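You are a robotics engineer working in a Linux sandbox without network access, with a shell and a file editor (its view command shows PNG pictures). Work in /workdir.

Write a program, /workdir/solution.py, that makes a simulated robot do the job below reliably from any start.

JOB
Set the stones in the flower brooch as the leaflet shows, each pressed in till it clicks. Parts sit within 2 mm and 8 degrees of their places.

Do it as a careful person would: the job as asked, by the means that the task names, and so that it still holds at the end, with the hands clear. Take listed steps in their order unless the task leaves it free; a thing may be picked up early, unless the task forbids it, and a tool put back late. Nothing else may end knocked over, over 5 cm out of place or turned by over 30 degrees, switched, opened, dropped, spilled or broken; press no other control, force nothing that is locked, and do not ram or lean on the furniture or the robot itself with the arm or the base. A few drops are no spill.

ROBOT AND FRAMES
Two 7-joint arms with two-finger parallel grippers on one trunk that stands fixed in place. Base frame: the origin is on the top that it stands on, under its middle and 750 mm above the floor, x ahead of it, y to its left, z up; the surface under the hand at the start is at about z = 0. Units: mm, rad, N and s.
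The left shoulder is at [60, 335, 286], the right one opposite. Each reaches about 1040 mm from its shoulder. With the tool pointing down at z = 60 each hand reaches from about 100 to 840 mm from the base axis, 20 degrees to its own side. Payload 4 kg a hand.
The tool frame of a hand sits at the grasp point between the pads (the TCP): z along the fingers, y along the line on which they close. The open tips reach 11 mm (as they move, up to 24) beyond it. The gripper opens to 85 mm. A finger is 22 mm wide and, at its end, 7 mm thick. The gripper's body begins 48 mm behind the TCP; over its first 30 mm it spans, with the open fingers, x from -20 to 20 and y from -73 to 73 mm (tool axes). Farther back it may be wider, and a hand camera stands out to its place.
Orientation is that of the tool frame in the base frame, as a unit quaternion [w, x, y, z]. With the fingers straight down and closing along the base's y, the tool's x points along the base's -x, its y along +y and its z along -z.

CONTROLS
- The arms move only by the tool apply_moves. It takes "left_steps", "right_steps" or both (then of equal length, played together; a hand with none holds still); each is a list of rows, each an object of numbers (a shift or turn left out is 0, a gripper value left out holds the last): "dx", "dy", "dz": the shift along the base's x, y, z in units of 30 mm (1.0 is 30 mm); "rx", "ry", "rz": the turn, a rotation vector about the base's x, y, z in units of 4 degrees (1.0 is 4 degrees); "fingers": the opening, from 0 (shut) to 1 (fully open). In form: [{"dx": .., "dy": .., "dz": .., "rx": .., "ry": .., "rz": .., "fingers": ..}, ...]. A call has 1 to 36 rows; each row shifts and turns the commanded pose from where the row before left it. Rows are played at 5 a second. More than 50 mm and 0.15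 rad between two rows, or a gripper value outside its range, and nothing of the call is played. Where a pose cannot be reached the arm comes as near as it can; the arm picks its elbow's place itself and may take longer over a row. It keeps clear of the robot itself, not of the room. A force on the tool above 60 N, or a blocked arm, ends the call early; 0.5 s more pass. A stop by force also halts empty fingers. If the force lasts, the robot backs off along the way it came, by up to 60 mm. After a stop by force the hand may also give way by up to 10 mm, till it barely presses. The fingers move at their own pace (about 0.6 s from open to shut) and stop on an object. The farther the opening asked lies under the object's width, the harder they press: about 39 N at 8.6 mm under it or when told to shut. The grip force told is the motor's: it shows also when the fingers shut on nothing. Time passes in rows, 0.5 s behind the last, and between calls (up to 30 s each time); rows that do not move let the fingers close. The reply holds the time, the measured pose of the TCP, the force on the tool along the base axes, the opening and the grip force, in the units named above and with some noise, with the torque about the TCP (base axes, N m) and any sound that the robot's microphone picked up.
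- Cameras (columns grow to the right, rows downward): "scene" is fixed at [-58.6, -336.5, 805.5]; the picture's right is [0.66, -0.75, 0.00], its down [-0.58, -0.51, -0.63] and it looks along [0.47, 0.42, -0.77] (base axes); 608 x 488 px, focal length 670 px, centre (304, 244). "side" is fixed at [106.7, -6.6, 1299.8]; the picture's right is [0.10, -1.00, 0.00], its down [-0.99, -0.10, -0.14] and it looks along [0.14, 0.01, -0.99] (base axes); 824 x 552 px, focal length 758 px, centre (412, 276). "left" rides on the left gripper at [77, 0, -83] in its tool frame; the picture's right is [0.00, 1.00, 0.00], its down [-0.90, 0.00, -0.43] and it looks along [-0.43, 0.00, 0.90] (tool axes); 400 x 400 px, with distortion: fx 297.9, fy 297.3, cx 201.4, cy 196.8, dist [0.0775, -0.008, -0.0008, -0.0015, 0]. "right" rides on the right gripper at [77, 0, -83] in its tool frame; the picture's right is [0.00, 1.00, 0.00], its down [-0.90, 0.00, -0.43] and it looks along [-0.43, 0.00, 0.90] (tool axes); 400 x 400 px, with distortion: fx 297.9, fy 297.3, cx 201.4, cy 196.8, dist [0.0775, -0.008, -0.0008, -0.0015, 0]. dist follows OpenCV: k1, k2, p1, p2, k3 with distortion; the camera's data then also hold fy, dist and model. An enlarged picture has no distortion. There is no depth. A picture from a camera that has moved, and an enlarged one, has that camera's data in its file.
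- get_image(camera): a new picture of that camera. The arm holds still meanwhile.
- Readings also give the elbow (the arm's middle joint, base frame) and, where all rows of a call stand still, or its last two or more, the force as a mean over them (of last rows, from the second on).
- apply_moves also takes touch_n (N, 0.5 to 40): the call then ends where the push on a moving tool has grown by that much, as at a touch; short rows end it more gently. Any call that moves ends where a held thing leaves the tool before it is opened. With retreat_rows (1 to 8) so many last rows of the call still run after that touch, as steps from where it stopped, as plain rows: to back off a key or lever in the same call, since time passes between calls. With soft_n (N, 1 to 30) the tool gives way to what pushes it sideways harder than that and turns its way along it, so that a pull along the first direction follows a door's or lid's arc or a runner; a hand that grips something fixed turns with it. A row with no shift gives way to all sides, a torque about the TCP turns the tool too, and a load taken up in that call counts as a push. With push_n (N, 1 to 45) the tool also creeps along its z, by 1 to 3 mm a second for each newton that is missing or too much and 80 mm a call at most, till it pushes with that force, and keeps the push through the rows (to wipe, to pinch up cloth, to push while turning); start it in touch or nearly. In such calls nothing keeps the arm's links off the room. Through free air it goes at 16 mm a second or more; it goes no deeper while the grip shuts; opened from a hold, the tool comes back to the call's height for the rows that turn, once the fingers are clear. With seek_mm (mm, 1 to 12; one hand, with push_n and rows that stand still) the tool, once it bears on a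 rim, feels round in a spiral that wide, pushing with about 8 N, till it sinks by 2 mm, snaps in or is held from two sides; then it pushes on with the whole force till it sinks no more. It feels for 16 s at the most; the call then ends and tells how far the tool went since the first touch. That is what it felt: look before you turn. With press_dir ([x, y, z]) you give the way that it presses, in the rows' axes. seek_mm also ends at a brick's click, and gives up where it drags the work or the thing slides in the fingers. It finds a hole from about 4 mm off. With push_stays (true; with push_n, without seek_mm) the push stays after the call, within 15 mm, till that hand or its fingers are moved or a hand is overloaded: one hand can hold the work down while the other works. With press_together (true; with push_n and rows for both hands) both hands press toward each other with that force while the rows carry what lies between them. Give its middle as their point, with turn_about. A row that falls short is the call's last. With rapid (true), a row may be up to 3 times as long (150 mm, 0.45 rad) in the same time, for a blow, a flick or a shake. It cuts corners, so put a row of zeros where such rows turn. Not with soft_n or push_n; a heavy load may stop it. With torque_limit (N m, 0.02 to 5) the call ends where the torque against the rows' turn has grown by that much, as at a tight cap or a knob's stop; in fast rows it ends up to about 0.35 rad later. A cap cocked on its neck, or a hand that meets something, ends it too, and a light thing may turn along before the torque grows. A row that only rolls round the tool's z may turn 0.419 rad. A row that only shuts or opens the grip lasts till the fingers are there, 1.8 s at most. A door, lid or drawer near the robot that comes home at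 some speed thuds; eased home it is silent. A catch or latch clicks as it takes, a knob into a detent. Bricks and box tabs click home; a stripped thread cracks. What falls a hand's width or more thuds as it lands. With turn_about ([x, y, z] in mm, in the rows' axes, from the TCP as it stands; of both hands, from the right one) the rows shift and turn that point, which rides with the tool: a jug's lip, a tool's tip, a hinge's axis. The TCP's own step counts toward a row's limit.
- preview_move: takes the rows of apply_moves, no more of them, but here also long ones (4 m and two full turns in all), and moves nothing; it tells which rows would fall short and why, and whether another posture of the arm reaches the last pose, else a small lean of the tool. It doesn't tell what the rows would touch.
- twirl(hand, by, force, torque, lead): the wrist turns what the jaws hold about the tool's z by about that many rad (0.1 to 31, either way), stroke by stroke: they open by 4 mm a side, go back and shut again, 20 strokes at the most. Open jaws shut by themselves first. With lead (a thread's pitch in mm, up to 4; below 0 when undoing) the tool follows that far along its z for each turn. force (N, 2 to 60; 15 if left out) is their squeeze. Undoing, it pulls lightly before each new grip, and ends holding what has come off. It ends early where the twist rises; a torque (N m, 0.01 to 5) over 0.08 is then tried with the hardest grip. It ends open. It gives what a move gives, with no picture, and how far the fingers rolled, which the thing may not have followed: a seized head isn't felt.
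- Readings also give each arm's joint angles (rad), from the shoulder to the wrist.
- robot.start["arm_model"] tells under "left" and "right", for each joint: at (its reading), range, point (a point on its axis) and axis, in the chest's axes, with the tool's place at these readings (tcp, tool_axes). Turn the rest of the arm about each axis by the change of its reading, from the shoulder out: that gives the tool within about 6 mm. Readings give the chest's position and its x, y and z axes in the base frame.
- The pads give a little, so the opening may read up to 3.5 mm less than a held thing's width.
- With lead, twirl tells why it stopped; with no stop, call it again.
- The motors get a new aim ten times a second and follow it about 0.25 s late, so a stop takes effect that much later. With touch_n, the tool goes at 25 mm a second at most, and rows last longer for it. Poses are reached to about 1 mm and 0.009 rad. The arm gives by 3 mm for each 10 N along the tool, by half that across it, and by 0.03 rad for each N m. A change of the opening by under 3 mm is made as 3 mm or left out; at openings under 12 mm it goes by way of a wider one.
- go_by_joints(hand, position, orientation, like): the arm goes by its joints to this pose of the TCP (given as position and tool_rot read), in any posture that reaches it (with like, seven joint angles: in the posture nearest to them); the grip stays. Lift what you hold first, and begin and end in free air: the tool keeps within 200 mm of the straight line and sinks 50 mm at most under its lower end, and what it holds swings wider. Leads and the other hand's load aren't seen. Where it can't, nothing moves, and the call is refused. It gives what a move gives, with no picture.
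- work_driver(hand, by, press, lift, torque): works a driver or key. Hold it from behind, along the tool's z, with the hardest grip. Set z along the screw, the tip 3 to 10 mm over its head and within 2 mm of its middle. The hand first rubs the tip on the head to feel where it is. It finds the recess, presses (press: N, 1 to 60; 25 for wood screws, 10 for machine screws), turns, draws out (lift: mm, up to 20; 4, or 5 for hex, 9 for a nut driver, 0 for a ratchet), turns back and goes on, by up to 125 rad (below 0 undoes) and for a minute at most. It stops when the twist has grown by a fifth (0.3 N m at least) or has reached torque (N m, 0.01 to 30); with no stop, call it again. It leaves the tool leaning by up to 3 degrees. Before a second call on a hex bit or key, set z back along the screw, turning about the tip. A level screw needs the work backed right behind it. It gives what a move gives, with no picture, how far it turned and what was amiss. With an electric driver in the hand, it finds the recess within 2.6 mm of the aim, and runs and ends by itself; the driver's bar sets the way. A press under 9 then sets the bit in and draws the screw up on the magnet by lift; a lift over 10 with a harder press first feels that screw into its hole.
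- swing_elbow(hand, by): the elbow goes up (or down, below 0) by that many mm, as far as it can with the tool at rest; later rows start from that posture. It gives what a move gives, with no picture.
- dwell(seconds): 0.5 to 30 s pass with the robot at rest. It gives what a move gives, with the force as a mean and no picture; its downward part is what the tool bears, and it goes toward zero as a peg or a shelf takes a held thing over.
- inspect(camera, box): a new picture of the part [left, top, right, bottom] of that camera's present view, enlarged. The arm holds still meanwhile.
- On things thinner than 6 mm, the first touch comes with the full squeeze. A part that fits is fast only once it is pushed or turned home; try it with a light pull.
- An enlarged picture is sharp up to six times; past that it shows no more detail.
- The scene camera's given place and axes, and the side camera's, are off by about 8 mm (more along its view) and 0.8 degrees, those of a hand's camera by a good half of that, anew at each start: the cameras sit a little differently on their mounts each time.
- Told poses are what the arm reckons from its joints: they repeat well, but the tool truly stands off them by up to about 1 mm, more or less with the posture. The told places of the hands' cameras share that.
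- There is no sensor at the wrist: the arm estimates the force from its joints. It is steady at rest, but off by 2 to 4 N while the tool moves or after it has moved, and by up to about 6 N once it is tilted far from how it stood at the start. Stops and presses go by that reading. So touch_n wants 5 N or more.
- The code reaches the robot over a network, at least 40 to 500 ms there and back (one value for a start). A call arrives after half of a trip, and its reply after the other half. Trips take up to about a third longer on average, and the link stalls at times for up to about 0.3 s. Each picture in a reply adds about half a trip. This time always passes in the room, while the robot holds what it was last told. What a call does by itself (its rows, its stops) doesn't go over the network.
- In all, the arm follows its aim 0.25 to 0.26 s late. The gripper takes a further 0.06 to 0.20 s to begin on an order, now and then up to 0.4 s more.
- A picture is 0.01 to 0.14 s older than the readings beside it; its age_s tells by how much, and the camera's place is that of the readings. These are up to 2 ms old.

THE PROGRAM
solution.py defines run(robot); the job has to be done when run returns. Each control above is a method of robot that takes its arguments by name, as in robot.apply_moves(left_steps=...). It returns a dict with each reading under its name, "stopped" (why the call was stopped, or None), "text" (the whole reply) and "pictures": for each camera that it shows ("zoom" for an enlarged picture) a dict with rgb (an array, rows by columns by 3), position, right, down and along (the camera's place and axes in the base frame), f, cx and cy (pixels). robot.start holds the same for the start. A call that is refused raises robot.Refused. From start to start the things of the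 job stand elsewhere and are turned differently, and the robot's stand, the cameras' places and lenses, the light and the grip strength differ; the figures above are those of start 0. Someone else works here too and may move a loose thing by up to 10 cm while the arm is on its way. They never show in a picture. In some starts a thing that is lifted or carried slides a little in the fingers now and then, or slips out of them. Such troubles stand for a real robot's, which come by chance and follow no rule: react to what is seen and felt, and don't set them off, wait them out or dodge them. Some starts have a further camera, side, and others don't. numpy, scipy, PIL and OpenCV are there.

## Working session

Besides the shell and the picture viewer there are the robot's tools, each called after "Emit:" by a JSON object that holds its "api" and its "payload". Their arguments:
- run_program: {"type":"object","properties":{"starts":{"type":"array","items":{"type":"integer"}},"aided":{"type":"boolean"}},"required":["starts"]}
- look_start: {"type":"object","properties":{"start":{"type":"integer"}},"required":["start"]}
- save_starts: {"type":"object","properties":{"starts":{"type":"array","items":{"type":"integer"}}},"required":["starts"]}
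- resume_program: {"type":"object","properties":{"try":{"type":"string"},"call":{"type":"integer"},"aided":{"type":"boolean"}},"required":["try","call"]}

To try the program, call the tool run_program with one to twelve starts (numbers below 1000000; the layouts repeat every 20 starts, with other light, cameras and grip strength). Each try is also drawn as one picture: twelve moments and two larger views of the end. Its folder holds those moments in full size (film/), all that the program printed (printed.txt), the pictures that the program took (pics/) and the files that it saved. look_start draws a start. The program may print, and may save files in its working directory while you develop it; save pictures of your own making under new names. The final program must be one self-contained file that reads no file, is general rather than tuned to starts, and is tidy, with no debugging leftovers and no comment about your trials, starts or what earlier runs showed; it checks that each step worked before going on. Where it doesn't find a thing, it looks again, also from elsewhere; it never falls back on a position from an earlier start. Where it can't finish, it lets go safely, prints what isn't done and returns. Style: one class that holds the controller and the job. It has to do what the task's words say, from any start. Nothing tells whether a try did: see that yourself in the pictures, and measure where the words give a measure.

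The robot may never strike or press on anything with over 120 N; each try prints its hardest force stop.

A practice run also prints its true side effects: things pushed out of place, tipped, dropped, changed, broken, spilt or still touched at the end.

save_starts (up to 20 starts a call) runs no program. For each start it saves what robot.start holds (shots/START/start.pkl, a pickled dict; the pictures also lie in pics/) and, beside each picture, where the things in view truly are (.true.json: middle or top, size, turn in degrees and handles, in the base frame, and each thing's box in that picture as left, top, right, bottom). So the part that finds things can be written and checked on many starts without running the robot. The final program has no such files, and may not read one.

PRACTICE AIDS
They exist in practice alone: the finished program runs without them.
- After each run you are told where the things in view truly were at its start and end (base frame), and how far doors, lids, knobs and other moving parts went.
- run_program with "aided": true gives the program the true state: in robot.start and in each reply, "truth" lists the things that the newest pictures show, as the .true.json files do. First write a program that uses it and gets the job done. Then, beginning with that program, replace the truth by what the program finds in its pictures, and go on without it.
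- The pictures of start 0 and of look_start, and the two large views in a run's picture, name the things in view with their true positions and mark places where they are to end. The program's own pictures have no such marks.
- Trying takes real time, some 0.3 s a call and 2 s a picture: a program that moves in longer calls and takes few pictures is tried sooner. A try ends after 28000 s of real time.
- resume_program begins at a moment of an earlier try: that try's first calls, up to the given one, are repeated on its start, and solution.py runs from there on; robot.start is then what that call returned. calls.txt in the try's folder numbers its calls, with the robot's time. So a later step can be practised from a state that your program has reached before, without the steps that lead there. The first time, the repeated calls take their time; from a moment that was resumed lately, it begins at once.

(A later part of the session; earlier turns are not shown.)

```bash
cd /workdir; cat solution.py | head -c 29000
```

```text
"""Sets the stones of the flower brooch in the order and places that the leaflet shows.

Lengths are in mm and angles in degrees. A hand's pose is [x, y, z, yaw, pitch] of the point
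between its fingertips; the pitch leans the wrist toward the yaw's direction, away from the camera.
"""
import contextlib
import itertools
from types import SimpleNamespace

import cv2
import numpy as np
from scipy.optimize import least_squares
from scipy.spatial.transform import Rotation

UP = np.array([0.0, 0.0, 1.0])

# The robot.
SIDE = {"left": 1, "right": -1}
SHOULDER = np.array([60.0, 335.0, 286.0])
UPPER_ARM, FOREARM, WRIST_TO_TIPS, TCP_TO_TIPS, ARM_RADIUS = 421.0, 314.0, 333.5, 24.0, 55.0
MAST_MARGIN = 40.0
CAMERA = np.array([77.0, 0.0, -107.0])
CAMERA_AXES = Rotation.from_euler("YZ", [-25.6, 90], degrees=True).as_matrix()
PARK, PARK_JOINTS = np.array([470.0, 380.0, 390.0, 40.0, 0.0]), [-0.1, 0.25, 0.0, 1.25, 0.0, 1.65, 2.55]
BYWAY = np.array([360.0, 300.0])
FULL_OPENING, STAND_OFF = 85.0, 38.0
ROW_KEYS, MOST_ROWS = ("dx", "dy", "dz", "rx", "ry", "rz"), 36
KNOCKS = ("passed its limit", "was blocked")
MISHAPS = KNOCKS + ("leant on", "left the tool", "thud")

# The work board, in the axes of the block on it; the leaflet leans back behind its far edge.
# The arms keep within ROOM, ahead and to the left, which leaves a margin to the walls.
BOARD_MIDDLE, BOARD_HALF, BOARD_TOP = np.array([10.5, 0.0]), np.array([130.0, 250.0]), 12.0
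BLOCK_HALF, BLOCK_TOP, BLOCK_EDGE = np.array([72.8, 57.85]), 28.0, 27.0
NEST, PIN_HEIGHT = np.array([15.0, 0.0, BLOCK_TOP]), 5.0
PINS = [(39.0, 0.0, 5.2), (19.5, 33.8, 5.2), (19.5, -33.8, 5.2), (-19.5, 33.8, 5.2), (-19.5, -33.8, 5.2),
        (-70.5, -5.0, 2.0), (-65.5, 5.5, 2.0)]
LEAFLET_FOOT, LEAFLET_LEAN, LEAFLET_TOP = 160.0, np.radians(25.0), 280.0
ROOM = np.array([395.0, 590.0])

# The stones: half length and half width, hues, and heights above the flat back.
STONE_HALF = {"pink": (9.0, 9.0), "purple": (9.0, 9.0), "amber": (11.0, 11.0), "green": (14.0, 7.8)}
STONE_HUE = {"pink": (305, 358), "purple": (248, 300), "amber": (28, 68), "green": (105, 172)}
STONE_HEIGHT = 12.5

# The settings in the leaflet's order: stone, place from the flower's middle (the stem points
# along -x) and height of the rim. A stone's back rests CATCH_DEPTH below the rim until it clicks.
PETAL_RING, STEM_LENGTH = 28.75, 72.5
SETTINGS = (
    [("pink", PETAL_RING * np.array([np.cos(a), np.sin(a)]), 7.3) for a in np.radians([30, 150, 270])]
    + [("purple", PETAL_RING * np.array([np.cos(a), np.sin(a)]), 7.3) for a in np.radians([90, 210, 330])]
    + [("amber", np.zeros(2), 10.3), ("green", np.array([-57.75, -20.8]), 7.3)]
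)
CATCH_DEPTH, SEAT_DEPTH = 2.7, 4.0
MOST_TRIES = 20

# How much of a stone's facet pattern the pictures must bear out; the leans of the hand with which
# a stone is turned over; and how much work is left after it is laid down with a given tilt.
LEAST_MERIT, LEAST_CROWN = 17.0, 0.28
PITCHES = np.array([-45.0, -38, -30, -20, -10, 0, 10, 20, 30, 38, 45, 52])
LANDING_COST = ([0, 20, 45, 60, 83, 90, 98, 105, 120, 170, 180], [0, 0.8, 4, 9, 8, 6, 7, 10, 14, 13, 12])


class BroochSetter:
    """The controller of both arms and the job."""

    def __init__(self, robot):
        self.robot = robot
        self.reply = robot.start
        self.snaps = 0
        self.pose, self.aim = {}, {}
        for hand in SIDE:
            tips, rot = self.measured(hand)
            self.aim[hand] = (tips, rot)
            self.pose[hand] = np.r_[tips, np.degrees(np.arctan2(-rot[0, 1], rot[1, 1])), 0.0]
        self.opening = dict.fromkeys(SIDE, FULL_OPENING)
        self.mount = {hand: np.zeros(6) for hand in SIDE}
        self.gains = {hand: np.ones(3, np.float32) for hand in SIDE}
        self.hand = None
        self.blocks = {}
        self.block = None
        self.frame = None
        self.leaflet = SimpleNamespace(way=np.array([1.0, 0.0, 0.0]), foot=LEAFLET_FOOT, seen=False)
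        self.loose = []
        self.failed_grasps = []
        self.carried = None
        self.dice = np.random.default_rng(0)
        self.cups = [SimpleNamespace(kind=kind, place=place, rim=rim, filled=False, tries=0, presses=0)
                     for kind, place, rim in SETTINGS]

    # ---------------------------------------------------------------- geometry

    @staticmethod
    def unit(vectors):
        return vectors / np.maximum(np.linalg.norm(vectors, axis=-1, keepdims=True), 1e-9)

    @staticmethod
    def turn(yaw):
        return Rotation.from_euler("z", yaw, degrees=True).as_matrix()

    @staticmethod
    def heading(vector):
        return np.degrees(np.arctan2(vector[..., 1], vector[..., 0]))

    @staticmethod
    def wrap(angle, period=360.0):
        return (angle + period / 2) % period - period / 2

    @staticmethod
    def tilt(rot):
        return float(np.degrees(np.arccos(np.clip(rot[2, 2], -1, 1))))

    @staticmethod
    def tool_axes(poses):
        return Rotation.from_euler("ZY", np.asarray(poses)[..., 3:] + [0, 180], degrees=True).as_matrix()

    @staticmethod
    def body(rot, origin, kind=None):
        return SimpleNamespace(rot=np.array(rot, float), origin=np.array(origin, float), kind=kind)

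    @staticmethod
    def to_world(body, points):
        return np.asarray(points) @ body.rot.T + body.origin

    @staticmethod
    def to_body(body, points):
        return (np.asarray(points) - body.origin) @ body.rot

    @staticmethod
    def stone_rings(kind):
        """The corners of a stone, as five rings of twelve from its back up to its table."""
        half = np.array(STONE_HALF[kind])
        angles = np.radians(np.arange(12) * 30.0)
        circle = np.c_[np.cos(angles), np.sin(angles)]
        profile = ((half - 1.2, 0.0), (half, 1.2), (half, 8.45), (0.84 * half, 10.8), (0.52 * half, STONE_HEIGHT))
        return np.array([np.c_[circle * size, np.full(12, z)] for size, z in profile])

    def stone_middle(self, stone):
        return self.to_world(stone, UP * STONE_HEIGHT / 2)

    def cup_point(self, cup, above_rim=0.0):
        return self.to_world(self.frame, np.r_[cup.place, cup.rim + above_rim])

    def support_height(self, point):
        """The top of the block, the board or the table under a point."""
        local = self.to_body(self.block, point)[:2]
        if (np.abs(local) < BLOCK_HALF).all():
            return BLOCK_TOP
        return BOARD_TOP if (np.abs(local - BOARD_MIDDLE) < BOARD_HALF).all() else 0.0

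    # ---------------------------------------------------------------- clearance and reach

    @staticmethod
    def prism(across, z, top):
        """The distance to an upright prism, from the distance to its outline."""
        above = z - top
        return np.hypot(np.maximum(across, 0), np.maximum(above, 0)) + np.minimum(np.maximum(across, above), 0)

    @staticmethod
    def rectangle(offsets, half):
        out = np.abs(offsets) - half
        return np.linalg.norm(np.maximum(out, 0), axis=-1) + np.minimum(out.max(-1), 0)

    def room_distance(self, points):
        """How far points are from the table, the walls and the leaflet."""
        local, z = self.to_body(self.block, points), points[..., 2]
        before = (self.leaflet.foot - local @ self.leaflet.way) * np.cos(LEAFLET_LEAN) + z * np.sin(LEAFLET_LEAN)
        return np.min([z, (ROOM - local[..., :2]).min(axis=-1), self.prism(before, z, LEAFLET_TOP)], axis=0)

    @staticmethod
    def mast_distance(points):
        """How far points are from the robot's mast, which leans back between the arms."""
        return np.hypot(points[..., 0] + (points[..., 2] - 100) * 0.25, points[..., 1]) - 22

    def distance(self, points):
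        """How far points are from the room, the fixture, the robot's stand and the stones."""
        prism, rectangle = self.prism, self.rectangle
        shape, points = points.shape[:-1], points.reshape(-1, 3)
        x, y, z = points.T
        local = self.to_body(self.block, points)
        gap = np.min([
            self.room_distance(points),
            prism(rectangle(local[:, :2] - BOARD_MIDDLE, BOARD_HALF), z, BOARD_TOP),
            prism(rectangle(local[:, :2], BLOCK_HALF), z, BLOCK_TOP),
            prism(np.hypot(x, y) - 52, z, 85),
            prism(rectangle(points[:, :2] - [-12, 0], [92, 30]), np.abs(z - 92), 13),
            self.mast_distance(points),
            prism(np.hypot(x - SHOULDER[0], np.abs(y) - SHOULDER[1]) - 60, z, 340),
        ], axis=0)
        low = np.flatnonzero(z < 75)
        near, gaps = self.to_body(self.frame, points[low]), [gap[low]]
        gaps.append(prism(rectangle(near[:, :2] + [STEM_LENGTH / 2, 0], [STEM_LENGTH / 2, 2]), near[:, 2], PIN_HEIGHT))
        nested = local[low] - NEST
        gaps += [prism(np.linalg.norm(nested[:, :2] - pin[:2], axis=1) - pin[2], nested[:, 2], PIN_HEIGHT) for pin in PINS]
        for cup in self.cups:
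            half = np.array(STONE_HALF[cup.kind][::-1])
            offsets = near[:, :2] - cup.place
            radius = np.linalg.norm(offsets, axis=1)
            across = radius - radius / np.maximum(np.linalg.norm(offsets / half, axis=1), 1e-6)
            gaps.append(prism(across - 3.0, near[:, 2], cup.rim))
            if cup.filled:
                above_back = near[:, 2] - cup.rim + SEAT_DEPTH
                gaps.append(prism(across + 0.5 * np.clip(above_back - 8.45, 0, 4), above_back, STONE_HEIGHT))
        for stone in self.loose:
            gaps.append(np.linalg.norm(points[low] - stone.middle, axis=1) - STONE_HALF[stone.kind][0] - 2.5)
        gap[low] = np.min(gaps, axis=0)
        return gap.reshape(shape)

    @staticmethod
    def hand_hull(opening):
        """Points on the outside of a hand, from its fingertips, and the margin that each needs."""
        half = opening / 2
        pads = [(x, half + y, 0) for x in (-11, -5.5, 0, 5.5, 11) for y in (0, 3.3, 6.6)]
        pads += [(x, half + y, back) for x in (-11, 11) for y in (0, 6.6) for back in (5, 11, 20, 30)]
        pads += [(x, half + 12, back) for x in (-8, 0, 8) for back in (6, 14, 28)]
        rest = [(x, half + y, back) for x in (-14, 14) for y, back in ((0, 40), (24, 42), (32, 52))]
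        rest += [(x, y, back) for x in (-20, 20) for y in (0, 25, 45, 60 + opening / 6) for back in (72, 87, 102)]
        rest += [(x, y, back) for x, y, backs in (
            (62, 15, (108, 135)), (80, 15, (100,)), (97, 15, (127,)), (-54, 16, (101, 122, 144)), (-36, 16, (101,)),
            (78, 47, (146, 196)), (78, 0, (146, 196))) for back in backs]
        rest += [(radius * np.cos(a), radius * np.sin(a), back) for a in np.radians(np.arange(0, 181, 36))
                 for radius, back in ((39, 112), (40, 150), (47, 200), (47, 260), (47, 330))]
        points = np.array(pads + rest, float) * [1, 1, -1]
        margins = np.r_[np.zeros(len(pads)), np.full(len(rest), 6.0)]
        return np.vstack([points, points * [1, -1, 1]]), np.tile(margins, 2)

    def clearance(self, poses, opening, load=None):
        """The least gap of the hand, and of the points that it carries, at each pose."""
        poses = np.atleast_2d(poses)
        if not len(poses):
            return np.zeros(0)
        points, margins = self.hand_hull(opening)
        if load is not None:
            points, margins = np.vstack([points, load]), np.r_[margins, np.zeros(len(load))]
        world = points @ self.tool_axes(poses).transpose(0, 2, 1) + poses[:, None, :3]
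        return (self.distance(world) - margins).min(axis=1)

    def posture(self, hand, poses):
        """The poses with the yaw that the last joint allows, and the strain of each (1 at a limit)."""
        poses = np.array(np.atleast_2d(poses), float)
        rot = self.tool_axes(poses)
        shoulder = SHOULDER * [1, SIDE[hand], 1]
        span = poses[:, :3] - WRIST_TO_TIPS * rot[:, :, 2] - shoulder
        length = np.linalg.norm(span, axis=1, keepdims=True)
        along = span / length
        ahead = (UPPER_ARM ** 2 - FOREARM ** 2 + length ** 2) / (2 * length)
        upward = self.unit(UP - along * along[:, 2:])
        upper_arm = along * ahead + upward * np.sqrt(np.maximum(UPPER_ARM ** 2 - ahead ** 2, 0))
        forearm = self.unit(span - upper_arm)
        in_tool = np.einsum("ni,nij->nj", -forearm, rot)
        roll = SIDE[hand] * self.heading(in_tool) % 360
        bend = np.degrees(np.arccos(np.clip(-in_tool[:, 2], -1, 1)))
        inward = np.degrees(np.arcsin((np.cross(forearm, np.cross(along, upward)) * rot[:, :, 2]).sum(axis=1).clip(-1, 1)))
        middle = self.heading(span) + SIDE[hand] * roll
        poses[:, 3] = middle + self.wrap(poses[:, 3] - middle)
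        slack = np.min([(length[:, 0] - 255) / 60, (700 - length[:, 0]) / 60, (170 - np.abs(roll - 180)) / 30,
                        (bend - 3) / 15, (114 - bend) / 12, np.maximum(inward / 15, 0.03),
                        (np.linalg.norm(span - UP * UPPER_ARM, axis=1) - FOREARM - 15) / 50,
                        (self.mast_distance(shoulder + upper_arm) - ARM_RADIUS - 2 * MAST_MARGIN) / 60], axis=0)
        return poses, np.maximum(1 - slack, 0)

    def backed_off(self, pose, way):
        """The pose drawn back along the fingers."""
        return pose - way * np.r_[self.tool_axes(pose)[:, 2], 0, 0]

    def raised(self, pose, height, opening):
        """The pose with the tips at least that high: lifted straight up, or drawn back if that is freer."""
        def room(end):
            gaps = self.clearance(self.between(pose, end, 8, 8), opening)
            return 10 * min(gaps.min(), 0) + min(gaps[-1], 15)

        rise = max(height - pose[2], 0)
        ends = [self.backed_off(pose, rise / np.cos(np.radians(pose[4]))), pose + [0, 0, rise, 0, 0]]
        return max(ends, key=room) if self.block and abs(pose[4]) > 1 else ends[1]

    @staticmethod
    def between(start, goal, step, turn):
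        change = goal - start
        angle = np.hypot(*change[3:])
        length = np.linalg.norm(change[:3]) + np.radians(angle) * TCP_TO_TIPS
        count = int(np.ceil(max(length / step, angle / turn, 1e-6)))
        return start + np.outer(np.arange(1, count + 1) / count, change)

    def route(self, hand, start, goal, opening, load=None):
        """Waypoints from one pose to another, as low as is free and easy on the arm, or None."""
        options, least = [], max(self.posture(hand, [start, goal])[1].max(), 0.7)
        for height in (38, 58, 85, 130, 200) if load is not None else (58, 85, 130, 200):
            out, back = self.raised(start, height, opening), self.raised(goal, height, opening)
            ends = np.vstack([self.between(start, out, 8, 8), self.between(goal, back, 8, 8)])
            if self.clearance(ends, opening).min() < min(self.clearance([start, goal], opening).min(), 1.0) - 0.5:
                break
            hub = np.r_[self.block.origin[:2], max(height, 70), (out[3] + back[3]) / 2, 0.0]
            for middle in ([], [hub], [np.r_[BYWAY * [1, SIDE[hand]], hub[2:]]]):
                stops = [out] + middle + [back]
                line = np.vstack([out] + [self.between(a, b, 12, 6) for a, b in zip(stops, stops[1:])])
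                if self.clearance(line, opening, load).min() > 5:
                    options.append((self.posture(hand, line)[1].max(), stops + [goal]))
                    if options[-1][0] < least + 0.1:
                        return options[-1][1]
        return min(options, key=lambda option: option[0])[1] if options else None

    # ---------------------------------------------------------------- motion

    def measured(self, hand):
        w, x, y, z = self.reply[hand + "_tool_rot"]
        rot = Rotation.from_quat([x, y, z, w]).as_matrix()
        return np.array(self.reply[hand + "_position"]) + TCP_TO_TIPS * rot[:, 2], rot

    def rows(self, hand, waypoints, step, turn, rest=0):
        """The rows that lead from the commanded pose through the waypoints."""
        (tips, rot), pose, rows = self.aim[hand], self.pose[hand], []
        for goal in waypoints:
            for target in self.between(pose, goal, step, turn):
                new = self.tool_axes(target)
                shift = (target[:3] - tips - TCP_TO_TIPS * (new[:, 2] - rot[:, 2])) / 30
                spin = Rotation.from_matrix(new @ rot.T).as_rotvec(degrees=True) / 4
                if np.abs(np.r_[shift, spin]).max() > 1e-3:
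                    parts = int(np.ceil(max(np.linalg.norm(shift) * 30 / (step + 7), np.linalg.norm(spin) * 4 / (turn + 1))))
                    rows += [dict(zip(ROW_KEYS, (np.r_[shift, spin] / parts).tolist()))] * parts
                    tips, rot = target[:3], new
            if rows and rows[-1]:
                rows += [{}] * rest
            pose = goal
        return rows

    def links(self, hand, joints):
        """The places of an arm's joints and of its TCP, and the joints' axes."""
        model = self.robot.start["arm_model"][hand]
        points, axes = np.vstack([model["point"], model["tcp"]]).astype(float), np.array(model["axis"], float)
        turns = Rotation.from_rotvec(axes * (joints - model["at"])[:, None]).as_matrix()
        for joint in reversed(range(len(axes))):
            points[joint:] = points[joint] + (points[joint:] - points[joint]) @ turns[joint].T
            axes[joint:] = axes[joint:] @ turns[joint].T
        return points + self.robot.start["chest position"], axes

    def free_rows(self, hand, rows):
        """For how many rows the elbow and the forearm stay clear, as the joints follow with their least motion."""
        if not self.block:
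            return len(rows)
        twists = np.array([[row.get(key, 0.0) for key in ROW_KEYS] for row in rows + [{}]]) * np.repeat([0.03, np.radians(4)], 3)
        joints, arm = np.array(self.reply[hand + "_joint angles"], float), []
        for twist in np.repeat(twists / 4, 4, axis=0):
            points, axes = self.links(hand, joints)
            arm.append([points[3], (points[3] + points[5]) / 2])
            jacobian = np.c_[np.cross(axes, points[-1] - points[:-1]) / 1000, axes].T
            joints += jacobian.T @ np.linalg.solve(jacobian @ jacobian.T + 1e-5 * np.eye(6), twist)
        arm = np.array(arm[::4])
        gaps = np.minimum(self.room_distance(arm), self.mast_distance(arm) - MAST_MARGIN).min(axis=1) - ARM_RADIUS
        steps = np.linalg.norm(np.diff(arm[:, 0], axis=0), axis=1)
        doubt = 0.15 * (np.cumsum(steps) - steps)
        return int(np.cumprod(gaps[1:] - doubt > min(gaps[0] - 1, 0)).sum())

    def take_reply(self, reply):
        """Keeps a move's readings, counts the clicks that were heard and tells of knocks and slips."""
        self.reply, lines = reply, reply["text"].splitlines()
        self.snaps += any(line.startswith("heard") and ("snap" in line or "click" in line) for line in lines)
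        for line in lines:
            if any(mishap in line for mishap in MISHAPS):
                print(f"Mishap: {line}")

    def raise_elbow(self, hand):
        """Swings an elbow up to its highest place, with the tool at rest."""
        with contextlib.suppress(self.robot.Refused):
            self.take_reply(self.robot.swing_elbow(hand=hand, by=300.0))

    def play(self, hand, rows, **options):
        """Plays rows, raising the elbow wherever it would stray too far. False if they were stopped or refused.

        A knock on the way shows that the bearings are wrong, so they are taken anew before the next stone.
        """
        while rows:
            count = self.free_rows(hand, rows[:MOST_ROWS])
            if count < min(len(rows), MOST_ROWS):
                self.raise_elbow(hand)
                count = self.free_rows(hand, rows[:MOST_ROWS])
            if not count:
                return False
            try:
                self.take_reply(self.robot.apply_moves(**{hand + "_steps": rows[:count]}, **options))
            except self.robot.Refused:
                return False
            if self.reply["stopped"]:
                if not options and any(knock in self.reply["stopped"] for knock in KNOCKS):
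                    self.blocks.clear()
                return False
            rows = rows[count:]
        return True

    def take_up_pose(self, hand):
        """Makes the measured pose the one that further moves start from."""
        tips, rot = self.aim[hand] = self.measured(hand)
        yaw = self.pose[hand][3] + self.wrap(self.heading(rot[:, 1]) - 90 - self.pose[hand][3])
        self.pose[hand] = np.r_[tips, yaw, np.degrees(np.arctan2(rot[2, 0], -rot[2, 2]))]

    def move(self, hand, waypoints, step=42.0, **options):
        """Follows waypoints. True if the hand got to the last one."""
        start, goal = self.pose[hand], np.array(waypoints[-1], float)
        done = self.play(hand, self.rows(hand, waypoints, step, 7.5, rest=0 if options else 1), **options)
        (tips, rot), aimed = self.measured(hand), self.tool_axes(goal)
        if done and np.linalg.norm(tips - goal[:3]) < 3 and np.linalg.norm(rot - aimed) < 0.05:
            self.pose[hand], self.aim[hand] = goal, ((goal[:3] + tips) / 2, aimed)
            return True
        line = np.vstack([self.between(a, b, 20, 10) for a, b in zip([start] + waypoints, waypoints)])
        miss = np.linalg.norm(line[:, :3] - tips, axis=1) + 50 * np.linalg.norm(self.tool_axes(line) - rot, axis=(1, 2))
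        self.pose[hand] = line[miss.argmin()]
        self.take_up_pose(hand)
        return False

    def feel(self, hand, goal, force, step):
        """Moves toward a pose until it meets that force. Gives the way that was left."""
        if self.move(hand, [goal], step, touch_n=force):
            return 0.0
        return float(np.linalg.norm(self.pose[hand][:3] - goal[:3]))

    def can_follow(self, hand, waypoints):
        """Asks the robot whether the arm gets through the waypoints from where it stands."""
        for step, turn in ((45, 15), (90, 30), (200, 60)):
            rows = self.rows(hand, waypoints, step, turn)
            if len(rows) <= MOST_ROWS:
                break
        try:
            return not rows or "every row is in reach" in self.robot.preview_move(**{hand + "_steps": rows})["text"]
        except self.robot.Refused:
            return False

    def plan_path(self, hand, goals, opening, load=None):
        """Waypoints through the goals that are free and in reach, or None."""
        path = [self.pose[hand]]
        for goal in goals:
            leg = self.route(hand, path[-1], goal, opening, load)
            if leg is None:
                return None
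            path += leg
        return path[1:] if self.can_follow(hand, path[1:]) else None

    def travel(self, hand, goal, load=None):
        """Goes to a pose by a free route. True on arrival."""
        path = self.route(hand, self.pose[hand], goal, self.opening[hand], load)
        return path is not None and self.move(hand, path, 42.0 if load is None else 28.0)

    def set_fingers(self, hand, opening):
        if abs(opening - self.opening[hand]) > 0.5:
            self.opening[hand] = opening
            self.play(hand, [{"fingers": float(np.clip(opening / FULL_OPENING, 0, 1))}, {}])
        return self.reply[hand + "_grip_width"]

    def is_wound_up(self, hand):
        """Whether an arm has left the posture with the elbow on top, for which its reach is reckoned."""
        joints = self.reply[hand + "_joint angles"]
        return joints[1] < -0.1 or abs(joints[0]) > 2.5 or abs(joints[2]) > 1.7 or abs(joints[4]) > 2.2

    def park(self, hand):
        """Takes a hand high up on its own side, where the arm is unwound by its joints if need be."""
        goal = PARK * [1, SIDE[hand], 1, SIDE[hand], 1]
        if np.abs(self.pose[hand] - goal).max() > 1:
            path = self.block and self.plan_path(hand, [goal], self.opening[hand])
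            if not (path and self.move(hand, path)):
                clear = self.raised(self.pose[hand], 110, self.opening[hand])
                self.move(hand, [clear, np.r_[clear[:2], max(clear[2], LEAFLET_TOP + 50), clear[3], 0.0]])
                if self.pose[hand][2] > LEAFLET_TOP:
                    self.move(hand, [np.r_[goal[:3], clear[3], 0.0]])
        if (self.is_wound_up(hand) or np.abs(self.pose[hand] - goal).max() > 1) and self.pose[hand][2] > 105:
            rot = self.tool_axes(goal)
            try:
                self.take_reply(self.robot.go_by_joints(
                    hand=hand, position=(goal[:3] - TCP_TO_TIPS * rot[:, 2]).tolist(),
                    orientation=np.roll(Rotation.from_matrix(rot).as_quat(), 1).tolist(), like=PARK_JOINTS))
            except self.robot.Refused:
                return
            self.pose[hand] = goal
            self.take_up_pose(hand)
            if np.abs(self.pose[hand] - goal).max() < 5:
                self.pose[hand] = goal

    def use(self, hand):
        """Parks the other hand, and takes over this one's measure of the fixture."""
        self.park("left" if hand == "right" else "right")
        if hand != self.hand and hand in self.blocks:
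            block, place = self.blocks[hand], self.to_body(self.block, self.frame.origin)
            self.frame, self.block = self.body(block.rot @ self.block.rot.T @ self.frame.rot, self.to_world(block, place)), block
        self.hand = hand
        if self.is_wound_up(hand):
            self.park(hand)

    # ---------------------------------------------------------------- pictures

    @staticmethod
    def mounted(view, mount):
        """The view with the camera's place corrected for how it sits on the hand."""
        view.axes = view.told_axes @ Rotation.from_rotvec(mount[:3]).as_matrix()
        view.eye = view.told_eye + view.told_axes @ mount[3:]
        return view

    def look(self, hand, point=None, radius=0.0):
        """A picture from a hand: all that it sees, or enlarged around a point."""
        lens = self.robot.start["pictures"][hand]
        size = lens["rgb"].shape[0]
        box = [0, 0, size, size]
        if point is not None:
            tips, rot = self.measured(hand)
            view = self.mounted(SimpleNamespace(told_axes=rot @ CAMERA_AXES, told_eye=tips + rot @ CAMERA), self.mount[hand])
            ray = (point - view.eye) @ view.axes
            side = int(np.clip(2 * radius * lens["f"] / max(ray[2], 1), size / 6 + 1, size))
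            slope = ray[:2] / max(ray[2], 1)
            middle = slope * (1 + lens["dist"][0] * min(slope @ slope, 1)) * lens["f"] + [lens["cx"], lens["cy"]]
            left, top = (int(value) for value in np.clip(middle - side / 2, 0, size - side))
            box = [left, top, left + side, top + side]
        picture = self.robot.inspect(camera=hand, box=box)["pictures"]["zoom"]
        rgb = picture["rgb"].astype(np.float32)
        if point is None and hand not in self.blocks:
            lit = rgb[(rgb.min(axis=2) > 40) & (rgb.max(axis=2) < 240)]
            if len(lit):
                self.gains[hand] = 1 / np.median(lit / lit.mean(axis=1, keepdims=True), axis=0)
        axes = Rotation.from_matrix(np.c_[picture["right"], picture["down"], picture["along"]]).as_matrix()
        view = SimpleNamespace(rgb=cv2.GaussianBlur(rgb * self.gains[hand], (0, 0), 0.8), f=picture["f"],
                               centre=np.array([picture["cx"], picture["cy"]]) - 0.5,
                               told_axes=axes, told_eye=np.array(picture["position"], float))
        return self.mounted(self.with_edges(view), self.mount[hand])

    @staticmethod
    def with_edges(view):
        """Adds a view's grain, and its edges' directions as doubled angles, the faint ones weighing like the bold."""
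        view.shades = cv2.GaussianBlur(np.sqrt(view.rgb + 4), (0, 0), 0.8)
        view.grain = max(2.6 * np.percentile(np.linalg.norm(view.shades[:, 3:] - view.shades[:, :-3], axis=2), 10), 0.04)
        field = ((cv2.Sobel(view.shades, -1, 0, 1) - 1j * cv2.Sobel(view.shades, -1, 1, 0)) ** 2).sum(axis=2)
        field /= np.abs(field) + cv2.GaussianBlur(np.abs(field), (0, 0), 4.5) + (6 * view.grain) ** 2
        view.field = cv2.GaussianBlur(np.dstack([field.real, field.imag]), (0, 0), 2.0)
        return view

    @staticmethod
    def project(view, points):
        rays = (points - view.eye) @ view.axes
        return rays[..., :2] / np.maximum(rays[..., 2:], 1e-3) * view.f + view.centre

    def rays(self, view, pixels):
        slopes = (np.asarray(pixels, float) - view.centre) / view.f
        return self.unit(np.concatenate([slopes, np.ones_like(slopes[..., :1])], axis=-1) @ view.axes.T)

    def on_level(self, view, pixels, height):
        rays = self.rays(view, pixels)
        return view.eye + rays * (height - view.eye[2]) / np.minimum(rays[..., 2:], -1e-3)

    @staticmethod
    def inside(view, pixels, border=3.0):
        return ((pixels > border) & (pixels < np.array(view.rgb.shape[1::-1]) - 1 - border)).all(axis=-1)

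    def sample(self, view, image, points):
        pixels = self.project(view, points).astype(np.float32)
        return cv2.remap(image, pixels[
```

View /workdir/dev/v.png

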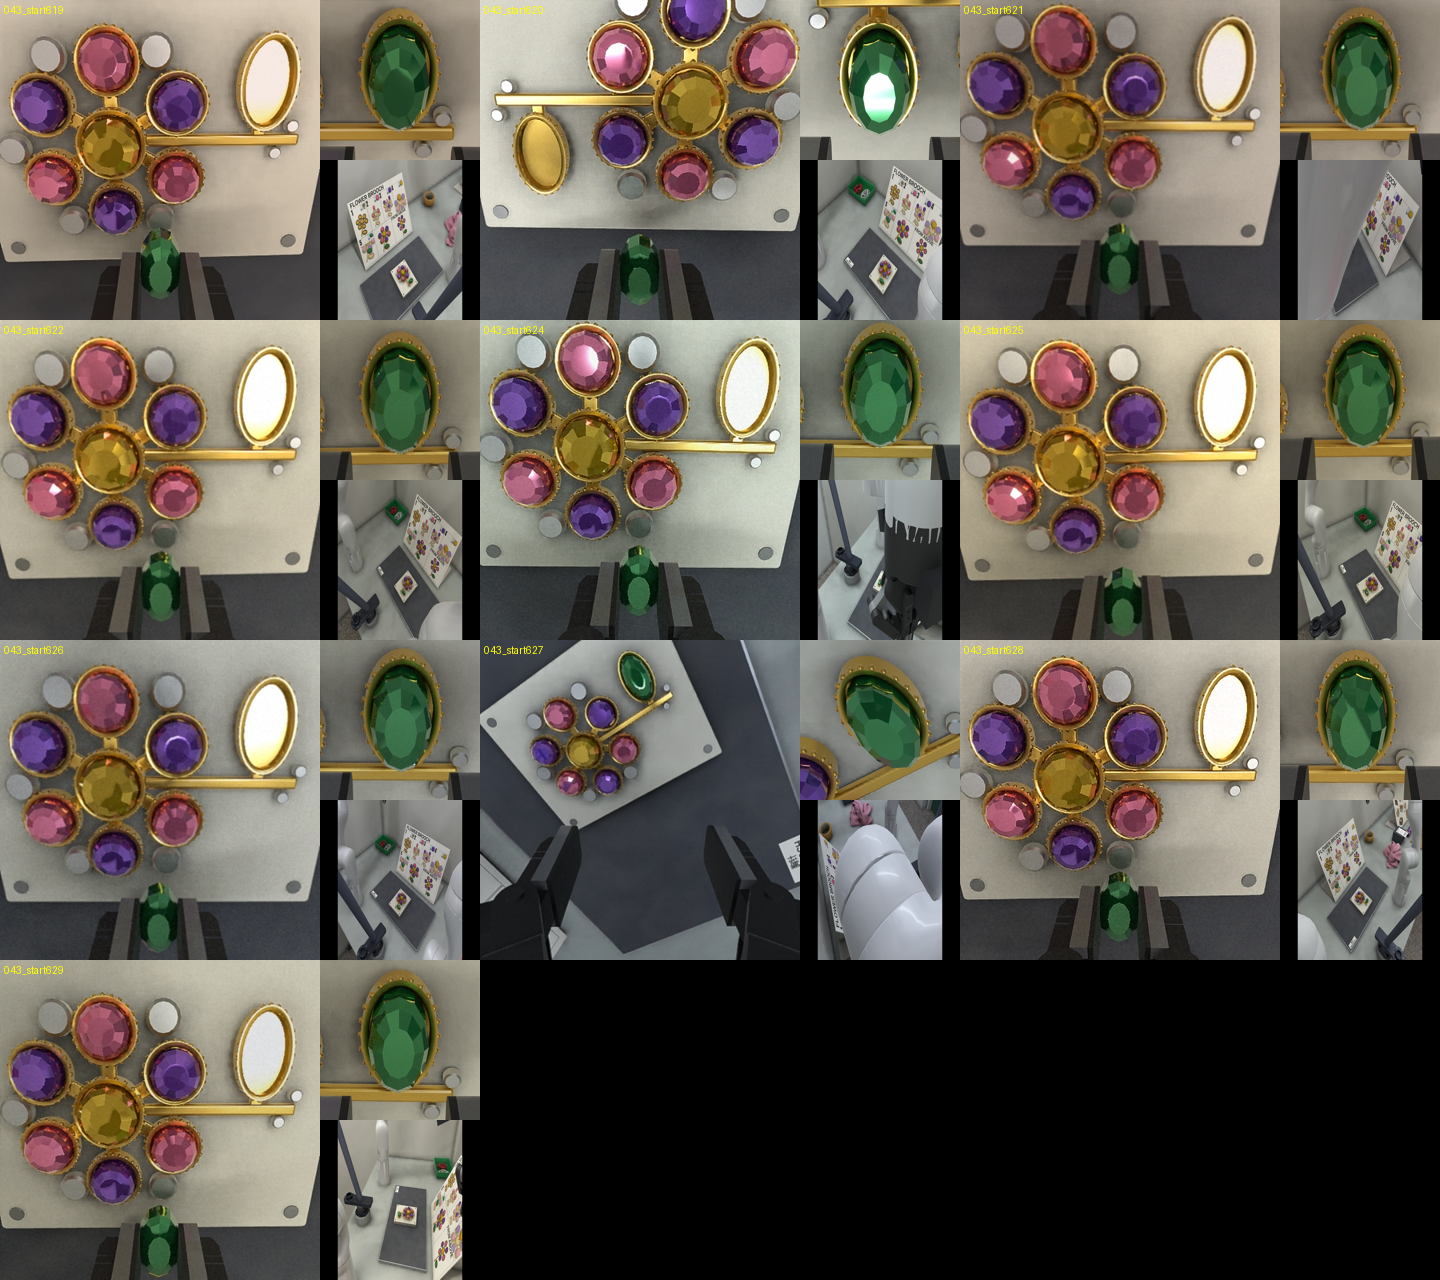

